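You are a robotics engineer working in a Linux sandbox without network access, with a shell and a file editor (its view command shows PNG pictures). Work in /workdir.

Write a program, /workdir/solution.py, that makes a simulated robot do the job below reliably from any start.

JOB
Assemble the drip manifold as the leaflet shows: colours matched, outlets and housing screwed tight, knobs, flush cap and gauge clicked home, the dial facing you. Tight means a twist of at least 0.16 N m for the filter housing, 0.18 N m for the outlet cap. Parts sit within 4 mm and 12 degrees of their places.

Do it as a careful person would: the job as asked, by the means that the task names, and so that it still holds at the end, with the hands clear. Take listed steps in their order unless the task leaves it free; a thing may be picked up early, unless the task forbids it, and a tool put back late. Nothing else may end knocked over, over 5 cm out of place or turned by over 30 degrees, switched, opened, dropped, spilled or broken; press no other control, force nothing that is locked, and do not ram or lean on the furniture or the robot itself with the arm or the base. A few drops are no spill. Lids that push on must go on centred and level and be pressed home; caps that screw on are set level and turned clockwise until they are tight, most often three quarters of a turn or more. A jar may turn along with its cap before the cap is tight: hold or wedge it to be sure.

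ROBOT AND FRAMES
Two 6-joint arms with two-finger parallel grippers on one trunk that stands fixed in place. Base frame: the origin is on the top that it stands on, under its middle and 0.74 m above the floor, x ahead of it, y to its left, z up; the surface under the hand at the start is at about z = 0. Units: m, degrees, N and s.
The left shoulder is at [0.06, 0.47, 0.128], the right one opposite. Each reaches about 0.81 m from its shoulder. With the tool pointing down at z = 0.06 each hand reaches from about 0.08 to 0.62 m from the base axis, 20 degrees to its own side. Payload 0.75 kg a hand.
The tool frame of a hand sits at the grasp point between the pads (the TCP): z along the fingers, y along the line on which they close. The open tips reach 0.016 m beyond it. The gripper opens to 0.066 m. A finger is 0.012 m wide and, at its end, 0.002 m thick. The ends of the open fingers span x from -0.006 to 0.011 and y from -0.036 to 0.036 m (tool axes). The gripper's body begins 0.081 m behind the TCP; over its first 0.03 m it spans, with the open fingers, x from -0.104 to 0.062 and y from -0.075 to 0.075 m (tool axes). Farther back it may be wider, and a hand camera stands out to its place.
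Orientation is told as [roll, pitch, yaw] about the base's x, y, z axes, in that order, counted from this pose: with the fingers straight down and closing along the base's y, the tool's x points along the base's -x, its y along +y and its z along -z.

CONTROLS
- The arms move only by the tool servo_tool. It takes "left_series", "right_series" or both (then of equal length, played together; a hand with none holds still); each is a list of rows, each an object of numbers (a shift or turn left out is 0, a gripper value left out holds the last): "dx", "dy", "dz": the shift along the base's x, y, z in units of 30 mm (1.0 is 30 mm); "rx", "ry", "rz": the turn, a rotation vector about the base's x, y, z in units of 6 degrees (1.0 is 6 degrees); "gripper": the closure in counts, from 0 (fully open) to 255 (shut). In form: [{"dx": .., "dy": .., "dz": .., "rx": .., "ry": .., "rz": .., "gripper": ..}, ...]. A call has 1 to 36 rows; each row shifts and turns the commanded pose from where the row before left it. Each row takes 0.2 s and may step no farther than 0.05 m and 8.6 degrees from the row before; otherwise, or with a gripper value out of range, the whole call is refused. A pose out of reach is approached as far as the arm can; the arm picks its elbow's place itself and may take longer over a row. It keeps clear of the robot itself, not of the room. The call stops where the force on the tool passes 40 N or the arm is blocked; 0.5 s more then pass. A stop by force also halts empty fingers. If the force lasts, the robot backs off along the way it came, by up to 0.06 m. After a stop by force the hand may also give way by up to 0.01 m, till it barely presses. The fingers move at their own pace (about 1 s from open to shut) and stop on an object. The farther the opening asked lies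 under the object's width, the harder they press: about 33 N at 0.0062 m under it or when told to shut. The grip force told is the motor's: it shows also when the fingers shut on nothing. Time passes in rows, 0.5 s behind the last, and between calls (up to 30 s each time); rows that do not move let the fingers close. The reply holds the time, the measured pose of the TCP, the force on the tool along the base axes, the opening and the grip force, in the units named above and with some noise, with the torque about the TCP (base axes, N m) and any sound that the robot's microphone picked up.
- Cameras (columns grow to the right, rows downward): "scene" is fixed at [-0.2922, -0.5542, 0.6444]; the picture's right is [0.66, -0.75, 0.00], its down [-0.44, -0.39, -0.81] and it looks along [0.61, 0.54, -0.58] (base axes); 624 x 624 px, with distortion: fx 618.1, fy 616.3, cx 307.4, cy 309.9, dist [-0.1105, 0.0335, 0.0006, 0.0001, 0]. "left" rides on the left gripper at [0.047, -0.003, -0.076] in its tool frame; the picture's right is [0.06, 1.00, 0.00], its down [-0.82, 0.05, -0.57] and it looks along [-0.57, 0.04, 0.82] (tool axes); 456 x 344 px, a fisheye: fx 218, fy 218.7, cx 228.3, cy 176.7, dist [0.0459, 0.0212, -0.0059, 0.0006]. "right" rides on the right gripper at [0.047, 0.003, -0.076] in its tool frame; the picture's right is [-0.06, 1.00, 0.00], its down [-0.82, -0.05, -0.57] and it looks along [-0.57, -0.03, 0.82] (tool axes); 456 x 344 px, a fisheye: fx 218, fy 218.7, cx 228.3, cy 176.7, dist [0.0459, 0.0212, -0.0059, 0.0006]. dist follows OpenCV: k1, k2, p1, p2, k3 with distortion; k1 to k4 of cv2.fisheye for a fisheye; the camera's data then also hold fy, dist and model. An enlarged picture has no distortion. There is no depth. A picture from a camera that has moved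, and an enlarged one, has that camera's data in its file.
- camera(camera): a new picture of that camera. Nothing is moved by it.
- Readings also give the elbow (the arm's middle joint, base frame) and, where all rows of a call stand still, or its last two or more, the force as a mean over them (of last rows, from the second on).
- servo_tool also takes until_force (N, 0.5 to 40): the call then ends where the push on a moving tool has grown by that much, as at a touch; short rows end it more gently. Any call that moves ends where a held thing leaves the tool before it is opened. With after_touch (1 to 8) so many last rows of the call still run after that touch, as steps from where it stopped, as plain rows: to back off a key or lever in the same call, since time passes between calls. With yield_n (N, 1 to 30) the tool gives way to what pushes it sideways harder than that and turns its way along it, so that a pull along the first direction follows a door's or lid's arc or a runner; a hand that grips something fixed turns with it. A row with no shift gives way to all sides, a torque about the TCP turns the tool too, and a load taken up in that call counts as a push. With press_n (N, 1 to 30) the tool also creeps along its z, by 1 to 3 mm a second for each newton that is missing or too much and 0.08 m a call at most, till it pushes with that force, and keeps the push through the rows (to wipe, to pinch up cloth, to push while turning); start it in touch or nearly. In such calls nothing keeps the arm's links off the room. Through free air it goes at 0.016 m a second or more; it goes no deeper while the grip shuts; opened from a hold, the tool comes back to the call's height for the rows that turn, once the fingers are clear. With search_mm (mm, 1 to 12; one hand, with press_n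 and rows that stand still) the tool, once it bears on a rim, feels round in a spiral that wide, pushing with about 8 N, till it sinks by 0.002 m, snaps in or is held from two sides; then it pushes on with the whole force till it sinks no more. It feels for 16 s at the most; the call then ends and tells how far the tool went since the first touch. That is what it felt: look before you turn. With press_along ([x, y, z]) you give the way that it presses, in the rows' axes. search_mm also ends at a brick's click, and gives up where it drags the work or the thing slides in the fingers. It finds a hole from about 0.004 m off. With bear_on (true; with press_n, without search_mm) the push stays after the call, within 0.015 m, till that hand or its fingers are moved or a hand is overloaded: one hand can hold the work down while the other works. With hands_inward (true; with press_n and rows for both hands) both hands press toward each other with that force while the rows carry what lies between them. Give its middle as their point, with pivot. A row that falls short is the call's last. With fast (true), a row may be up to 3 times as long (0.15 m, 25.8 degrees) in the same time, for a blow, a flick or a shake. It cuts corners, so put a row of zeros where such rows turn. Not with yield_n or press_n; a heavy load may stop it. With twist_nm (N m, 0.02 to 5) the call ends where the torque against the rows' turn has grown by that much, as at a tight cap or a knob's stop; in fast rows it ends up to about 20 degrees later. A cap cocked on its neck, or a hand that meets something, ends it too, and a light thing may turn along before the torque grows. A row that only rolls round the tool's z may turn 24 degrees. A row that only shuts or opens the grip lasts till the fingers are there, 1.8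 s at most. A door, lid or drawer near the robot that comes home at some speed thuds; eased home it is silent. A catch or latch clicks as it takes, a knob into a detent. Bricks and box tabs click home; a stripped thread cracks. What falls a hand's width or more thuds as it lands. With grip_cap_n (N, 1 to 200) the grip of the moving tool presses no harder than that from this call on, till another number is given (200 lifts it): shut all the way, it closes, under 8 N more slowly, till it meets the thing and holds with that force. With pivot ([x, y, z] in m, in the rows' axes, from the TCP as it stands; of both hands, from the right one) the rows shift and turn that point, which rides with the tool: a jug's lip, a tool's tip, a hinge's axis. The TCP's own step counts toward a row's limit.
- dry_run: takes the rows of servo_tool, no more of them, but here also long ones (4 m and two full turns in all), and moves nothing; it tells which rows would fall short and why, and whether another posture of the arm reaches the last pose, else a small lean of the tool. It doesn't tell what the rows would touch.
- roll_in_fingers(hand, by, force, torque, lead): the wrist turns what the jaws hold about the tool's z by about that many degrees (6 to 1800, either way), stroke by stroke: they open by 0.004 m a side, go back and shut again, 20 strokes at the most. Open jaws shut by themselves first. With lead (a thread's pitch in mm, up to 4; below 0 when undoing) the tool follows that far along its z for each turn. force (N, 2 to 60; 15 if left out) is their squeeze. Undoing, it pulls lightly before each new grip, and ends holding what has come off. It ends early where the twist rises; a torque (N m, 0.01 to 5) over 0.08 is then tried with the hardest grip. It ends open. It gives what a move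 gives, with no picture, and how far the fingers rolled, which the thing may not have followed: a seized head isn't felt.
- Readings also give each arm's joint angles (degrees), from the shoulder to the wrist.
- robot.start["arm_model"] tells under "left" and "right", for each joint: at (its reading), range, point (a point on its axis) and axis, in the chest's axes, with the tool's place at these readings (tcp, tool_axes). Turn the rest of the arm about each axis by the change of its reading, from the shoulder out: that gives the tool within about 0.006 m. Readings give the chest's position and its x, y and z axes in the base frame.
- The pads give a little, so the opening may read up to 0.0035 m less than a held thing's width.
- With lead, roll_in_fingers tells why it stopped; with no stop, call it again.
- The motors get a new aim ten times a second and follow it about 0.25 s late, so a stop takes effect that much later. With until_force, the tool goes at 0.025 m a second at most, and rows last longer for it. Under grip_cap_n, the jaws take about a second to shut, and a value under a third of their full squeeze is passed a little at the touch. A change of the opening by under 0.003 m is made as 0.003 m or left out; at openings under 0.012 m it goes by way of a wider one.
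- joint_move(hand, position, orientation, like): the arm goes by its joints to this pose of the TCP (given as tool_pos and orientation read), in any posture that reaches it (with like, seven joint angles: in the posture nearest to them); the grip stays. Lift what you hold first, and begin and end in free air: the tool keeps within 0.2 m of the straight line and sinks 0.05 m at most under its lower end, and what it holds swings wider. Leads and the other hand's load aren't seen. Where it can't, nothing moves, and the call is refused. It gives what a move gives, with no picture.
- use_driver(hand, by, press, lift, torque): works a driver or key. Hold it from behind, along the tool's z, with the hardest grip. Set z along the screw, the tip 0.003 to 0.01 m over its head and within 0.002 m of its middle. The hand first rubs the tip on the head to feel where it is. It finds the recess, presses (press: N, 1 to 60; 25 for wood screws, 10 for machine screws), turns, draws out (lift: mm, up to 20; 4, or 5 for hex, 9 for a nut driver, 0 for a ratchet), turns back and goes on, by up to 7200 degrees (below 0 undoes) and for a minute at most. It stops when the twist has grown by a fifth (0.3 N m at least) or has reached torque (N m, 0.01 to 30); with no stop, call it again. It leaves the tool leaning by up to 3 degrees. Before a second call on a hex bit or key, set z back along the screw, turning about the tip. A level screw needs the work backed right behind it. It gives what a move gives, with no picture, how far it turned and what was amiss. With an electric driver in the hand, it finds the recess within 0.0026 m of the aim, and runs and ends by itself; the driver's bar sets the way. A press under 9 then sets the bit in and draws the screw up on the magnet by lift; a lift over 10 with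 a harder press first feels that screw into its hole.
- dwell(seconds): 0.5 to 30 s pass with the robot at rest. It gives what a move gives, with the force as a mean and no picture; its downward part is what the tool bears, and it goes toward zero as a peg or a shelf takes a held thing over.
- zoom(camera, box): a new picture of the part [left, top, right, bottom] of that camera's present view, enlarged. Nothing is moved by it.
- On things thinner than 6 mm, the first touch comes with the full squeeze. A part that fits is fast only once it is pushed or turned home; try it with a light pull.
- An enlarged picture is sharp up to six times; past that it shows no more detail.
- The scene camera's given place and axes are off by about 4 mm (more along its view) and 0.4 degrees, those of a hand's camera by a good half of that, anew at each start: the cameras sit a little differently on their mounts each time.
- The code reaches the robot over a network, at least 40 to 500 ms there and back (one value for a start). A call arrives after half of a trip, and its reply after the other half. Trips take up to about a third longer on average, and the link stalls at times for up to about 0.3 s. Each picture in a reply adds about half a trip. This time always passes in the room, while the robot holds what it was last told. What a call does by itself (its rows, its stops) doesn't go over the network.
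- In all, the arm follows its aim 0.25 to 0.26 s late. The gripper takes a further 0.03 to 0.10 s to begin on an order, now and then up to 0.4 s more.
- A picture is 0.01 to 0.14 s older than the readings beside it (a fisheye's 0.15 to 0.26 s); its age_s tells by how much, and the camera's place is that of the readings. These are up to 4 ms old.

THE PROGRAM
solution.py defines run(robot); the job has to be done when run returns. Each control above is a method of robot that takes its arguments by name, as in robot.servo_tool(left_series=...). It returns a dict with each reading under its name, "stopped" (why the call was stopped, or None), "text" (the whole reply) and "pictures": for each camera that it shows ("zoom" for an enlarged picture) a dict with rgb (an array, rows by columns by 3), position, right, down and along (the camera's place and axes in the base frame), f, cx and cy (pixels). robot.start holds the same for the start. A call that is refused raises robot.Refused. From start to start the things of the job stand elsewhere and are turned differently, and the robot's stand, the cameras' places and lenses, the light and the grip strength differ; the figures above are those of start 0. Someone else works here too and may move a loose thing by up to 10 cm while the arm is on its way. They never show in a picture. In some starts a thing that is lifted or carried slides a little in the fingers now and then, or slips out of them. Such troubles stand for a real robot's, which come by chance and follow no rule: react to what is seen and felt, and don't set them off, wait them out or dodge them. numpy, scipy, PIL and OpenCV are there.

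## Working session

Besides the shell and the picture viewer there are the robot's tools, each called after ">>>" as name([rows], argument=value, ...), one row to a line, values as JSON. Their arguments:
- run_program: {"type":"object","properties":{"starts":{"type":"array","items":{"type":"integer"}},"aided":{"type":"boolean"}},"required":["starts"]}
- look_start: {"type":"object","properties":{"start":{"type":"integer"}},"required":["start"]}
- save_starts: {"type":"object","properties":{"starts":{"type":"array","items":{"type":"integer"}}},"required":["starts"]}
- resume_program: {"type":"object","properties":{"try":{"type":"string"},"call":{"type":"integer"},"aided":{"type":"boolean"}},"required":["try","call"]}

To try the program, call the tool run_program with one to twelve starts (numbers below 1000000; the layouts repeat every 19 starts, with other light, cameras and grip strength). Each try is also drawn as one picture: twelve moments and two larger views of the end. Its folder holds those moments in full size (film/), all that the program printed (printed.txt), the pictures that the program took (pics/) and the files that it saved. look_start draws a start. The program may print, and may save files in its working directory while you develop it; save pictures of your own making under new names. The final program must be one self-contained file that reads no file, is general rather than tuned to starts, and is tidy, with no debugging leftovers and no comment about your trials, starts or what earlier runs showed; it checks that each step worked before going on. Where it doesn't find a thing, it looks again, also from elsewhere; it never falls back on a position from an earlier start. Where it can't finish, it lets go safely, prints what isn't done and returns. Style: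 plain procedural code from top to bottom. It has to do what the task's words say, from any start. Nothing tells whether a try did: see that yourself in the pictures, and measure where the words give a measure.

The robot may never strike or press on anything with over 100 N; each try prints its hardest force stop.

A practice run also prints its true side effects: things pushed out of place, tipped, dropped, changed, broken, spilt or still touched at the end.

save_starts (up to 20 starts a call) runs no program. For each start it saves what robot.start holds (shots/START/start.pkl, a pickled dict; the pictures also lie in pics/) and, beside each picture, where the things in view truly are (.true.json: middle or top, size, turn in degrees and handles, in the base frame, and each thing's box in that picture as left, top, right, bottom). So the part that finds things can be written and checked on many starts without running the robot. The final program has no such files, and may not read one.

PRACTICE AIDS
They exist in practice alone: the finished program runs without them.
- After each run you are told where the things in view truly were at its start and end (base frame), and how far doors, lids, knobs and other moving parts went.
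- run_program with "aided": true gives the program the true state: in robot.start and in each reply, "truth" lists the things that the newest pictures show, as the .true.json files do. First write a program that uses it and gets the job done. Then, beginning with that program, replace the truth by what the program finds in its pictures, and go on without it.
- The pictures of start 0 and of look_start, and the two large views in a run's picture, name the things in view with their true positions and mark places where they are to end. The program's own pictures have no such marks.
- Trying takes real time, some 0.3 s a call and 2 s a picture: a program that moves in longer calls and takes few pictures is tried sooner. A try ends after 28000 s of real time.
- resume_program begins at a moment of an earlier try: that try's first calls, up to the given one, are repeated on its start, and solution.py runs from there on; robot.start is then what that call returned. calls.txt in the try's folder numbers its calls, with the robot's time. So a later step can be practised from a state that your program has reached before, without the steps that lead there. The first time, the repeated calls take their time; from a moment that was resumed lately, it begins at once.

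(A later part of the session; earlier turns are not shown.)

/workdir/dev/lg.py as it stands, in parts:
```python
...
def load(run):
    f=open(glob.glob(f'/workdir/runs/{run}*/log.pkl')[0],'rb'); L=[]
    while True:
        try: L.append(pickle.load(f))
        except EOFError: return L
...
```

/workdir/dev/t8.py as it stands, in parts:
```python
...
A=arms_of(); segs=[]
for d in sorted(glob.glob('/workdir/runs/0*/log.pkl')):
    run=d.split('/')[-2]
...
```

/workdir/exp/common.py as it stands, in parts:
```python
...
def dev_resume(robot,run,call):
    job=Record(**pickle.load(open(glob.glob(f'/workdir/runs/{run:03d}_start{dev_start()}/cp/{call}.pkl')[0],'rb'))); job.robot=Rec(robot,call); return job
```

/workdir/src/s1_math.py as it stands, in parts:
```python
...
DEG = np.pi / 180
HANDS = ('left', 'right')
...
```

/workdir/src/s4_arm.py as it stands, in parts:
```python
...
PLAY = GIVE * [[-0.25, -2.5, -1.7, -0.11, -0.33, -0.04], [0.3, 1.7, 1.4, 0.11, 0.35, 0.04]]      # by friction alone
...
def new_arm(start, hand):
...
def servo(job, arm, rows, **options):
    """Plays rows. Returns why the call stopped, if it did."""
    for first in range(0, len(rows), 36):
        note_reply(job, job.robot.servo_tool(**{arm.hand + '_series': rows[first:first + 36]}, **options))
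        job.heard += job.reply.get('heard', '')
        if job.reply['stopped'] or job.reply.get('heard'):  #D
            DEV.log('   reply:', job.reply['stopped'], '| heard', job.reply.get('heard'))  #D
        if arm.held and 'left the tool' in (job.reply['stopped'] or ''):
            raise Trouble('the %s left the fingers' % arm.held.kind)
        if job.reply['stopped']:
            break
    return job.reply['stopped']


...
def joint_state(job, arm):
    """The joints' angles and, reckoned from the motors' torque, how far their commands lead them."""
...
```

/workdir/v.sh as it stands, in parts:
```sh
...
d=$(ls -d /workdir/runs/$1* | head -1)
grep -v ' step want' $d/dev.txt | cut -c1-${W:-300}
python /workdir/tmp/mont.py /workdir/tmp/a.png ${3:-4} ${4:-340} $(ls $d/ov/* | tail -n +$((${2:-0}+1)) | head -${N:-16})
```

```bash
cd /workdir && cat > dev/t18.py <<'EOF'
from off import *
import re
def log(d):
    f=open(d+'/log.pkl','rb'); L=[]
    while True:
        try: L.append(pickle.load(f))
        except EOFError: return L
for d in sys.argv[1:]:
    d=glob.glob('/workdir/runs/'+d)[0]; L=log(d); txt=open(d+'/dev.txt').read().split('\n')
    st=pickle.load(open('/workdir/shots/%d/start.pkl'%(int(d.split('start')[-1])%19),'rb')); arms=[new_arm(st,h) for h in HANDS]
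    off=0 if 'labels' in ''.join(txt[:3]) else int(os.environ.get('OFF'))
    for l in txt:
        m=re.match(r'#(\d+) (dip|line up)',l)
        if not m: continue
        n=int(m.group(1))-off
        while L[n][0]!='servo_tool': n-=1
        k=n-1
        while L[k][0] not in('servo_tool','start'): k-=1
        h=[x for x in HANDS if x+'_series' in L[n][1]][0]; arm=arms[HANDS.index(h)]
        j0,l0=joint_state(SimpleNamespace(reply=L[k][2]),arm); j1,l1=joint_state(SimpleNamespace(reply=L[n][2]),arm)
        print(l[:42].ljust(42),'dq',((j1-j0)/DEG).round(2)[:5] if m.group(2)=='dip' else '', 'lead',(l1/DEG)[:5],'el',round(j1[2]/DEG))
EOF
python dev/t18.py 028_start0 028_start3; OFF=52 python dev/t18.py 031_start7 | head -12;  OFF=53 python dev/t18.py 030_start2; python -c "
import sys; sys.path.insert(0,'dev')
from off import *
print(PLAY/DEG)"
```

```text
#55 line up [-0.59 -1.55  7.36]            dq  lead [ 0.04  0.77  0.53  0.1  -0.29] el 56
#56 line up [-0.77  0.77  3.71]            dq  lead [ 0.18  0.66  0.48  0.06 -0.29] el 62
#57 line up [-0.02 -0.85  4.64]            dq  lead [ 0.09  0.8   0.54  0.13 -0.29] el 62
#58 dip [-0.6  -0.88 12.32] aim 12.64 t 11 dq [ 0.05  0.85  0.2  -0.01 -0.33] lead [ 0.2   0.95 -0.21 -0.11  0.22] el 62
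#59 dip [ 0.01 -0.64 11.63] aim 4.64 t 112 dq [-0.    0.21 -0.21 -0.07  0.07] lead [ 0.23  1.32  0.51 -0.16 -0.28] el 62
#76 line up [-0.88 -0.75  6.34]            dq  lead [ 0.18  0.78  0.52 -0.05 -0.27] el 58
#77 line up [ 0.78 -0.03  4.55]            dq  lead [ 0.18  0.61  0.4   0.11 -0.28] el 58
#78 dip [-0.48 -0.12 15.24] aim 17.55 t 14 dq [ 0.11  1.14  0.08 -0.03 -0.09] lead [ 0.21  0.75  0.11  0.   -0.18] el 58
#79 dip [-0.46  0.22  9.48] aim 9.55 t 144 dq [ 0.06  0.71 -0.08 -0.08 -0.14] lead [ 0.22  1.22  0.12 -0.03  0.28] el 58
#135 line up [ 2.62 -0.73  5.48]           dq  lead [-0.12  0.8   0.46  0.08 -0.3 ] el 37
#136 line up [-0.36 -0.82  3.7 ]           dq  lead [ 0.02  0.79  0.49  0.12 -0.28] el 36
#137 dip [-1.01 -0.81  8.21] aim 3.70 t 28 dq [ 0.04  0.31  0.06  0.06 -0.09] lead [ 0.22  1.23  0.58 -0.09 -0.08] el 36
#56 line up [ 2.01 -0.39  6.61]            dq  lead [ 0.15  0.81  0.58  0.15 -0.26] el 57
#57 line up [-0.76  1.1   4.05]            dq  lead [ 0.19  0.78  0.57 -0.05 -0.27] el 58
#58 line up [ 0.13 -2.11  4.26]            dq  lead [ 0.08  0.93  0.45 -0.02 -0.01] el 58
#60 line up [0.65 0.37 4.64]               dq  lead [ 0.16  0.66  0.52  0.01 -0.24] el 58
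#61 dip [-0.54  1.14  7.22] aim 7.84 t 119 dq [-0.16  0.86  0.26  0.27 -0.16] lead [ 0.02  0.86  0.57  0.08 -0.17] el 58
#62 dip [-1.19  1.28 -0.29] aim -0.16 t 12 dq [-0.01  0.8   0.14 -0.05 -0.22] lead [ 0.2   0.66  0.46  0.03 -0.1 ] el 59
#56 line up [-1.13 -1.52  6.41]            dq  lead [ 0.15  0.69  0.53  0.15 -0.27] el 125
#57 line up [0.22 1.14 4.8 ]               dq  lead [ 0.18  0.55  0.42  0.14 -0.28] el 125
#58 line up [-0.9  -0.82  3.56]            dq  lead [ 0.11  0.63  0.37  0.13 -0.27] el 125
#60 line up [0.03 0.84 5.27]               dq  lead [ 0.09  0.51  0.39  0.16 -0.28] el 125
#61 dip [ 0.03 -0.99 13.36] aim 13.36 t 11 dq [ 0.05  0.81  0.25  0.29 -0.2 ] lead [ 0.02  0.58  0.25 -0.07 -0.13] el 125
#62 dip [-0.64 -0.91 13.08] aim 9.36 t 117 dq [0.02 0.19 0.01 0.3  0.07] lead [0.08 1.04 0.56 0.16 0.29] el 125
#65 dip [-1.37  0.31 12.99] aim 5.36 t 132 dq [ 0.02 -0.01  0.02  0.02 -0.01] lead [0.02 1.28 0.69 0.15 0.15] el 125
#71 line up [-2.19 -5.01  5.72]            dq  lead [-0.03  0.44  0.    0.12  0.15] el 125
#72 line up [-0.16  0.48  5.45]            dq  lead [ 0.05  0.78  0.51  0.14 -0.26] el 125
#73 dip [ 0.3  -1.5  14.25] aim 14.25 t 15 dq [-0.03  0.78  0.02 -0.13  0.05] lead [ 0.1   0.57 -0.24 -0.15  0.1 ] el 125
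#74 dip [-0.55 -0.99 13.48] aim 10.25 t 15 dq [-0.    0.35  0.03  0.54  0.06] lead [0.12 0.95 0.36 0.15 0.29] el 125
#76 dip [-1.11 -0.67 13.23] aim 6.25 t 165 dq [ 0.03  0.05 -0.12 -0.14  0.04] lead [ 0.18  1.17 -0.01 -0.09  0.28] el 125
#57 line up [ 1.22 -0.81  0.29]            dq  lead [ 0.2  -1.39 -0.09  0.14 -0.18] el 24
#58 line up [0.69 1.73 4.74]               dq  lead [ 0.23 -1.29  0.06  0.14 -0.11] el 31
#59 line up [ 0.08 -1.62  3.21]            dq  lead [ 0.15 -1.31  0.26  0.14 -0.21] el 32
#61 line up [-1.38  0.07  5.32]            dq  lead [ 0.17 -1.37  0.22  0.13 -0.24] el 32
#62 line up [ 0.27 -1.06  4.74]            dq  lead [ 0.08 -1.36  0.23  0.15 -0.25] el 34
#63 dip [-1.16  0.45 17.  ] aim 16.74 t 11 dq [ 0.15  0.08  0.48  0.01 -0.17] lead [ 0.16  0.85 -0.11 -0.09  0.11] el 34
#64 dip [-1.08  0.47 14.69] aim 12.74 t 11 dq [-0.01  0.16  0.13  0.01 -0.19] lead [ 0.14  1.   -0.02 -0.12  0.19] el 35
#65 dip [ 0.5   0.45 13.85] aim 8.74 t 115 dq [ 0.03  0.15 -0.05 -0.15 -0.38] lead [ 0.08  0.94  0.21 -0.05  0.24] el 35
#67 dip [-0.56 -0.32  6.88] aim 4.74 t 123 dq [-0.01  0.01  0.36 -0.01 -0.47] lead [ 0.26  0.85  0.63 -0.03 -0.17] el 35
#68 dip [-0.4  -0.29  5.18] aim 0.74 t 125 dq [ 0.04  0.2  -0.07 -0.1  -0.02] lead [ 0.25  0.95  0.07 -0.05 -0.09] el 35
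[[-0.11 -1.14 -0.68 -0.14 -0.26 -0.1 ]
 [ 0.14  0.77  0.56  0.14  0.28  0.1 ]]
```

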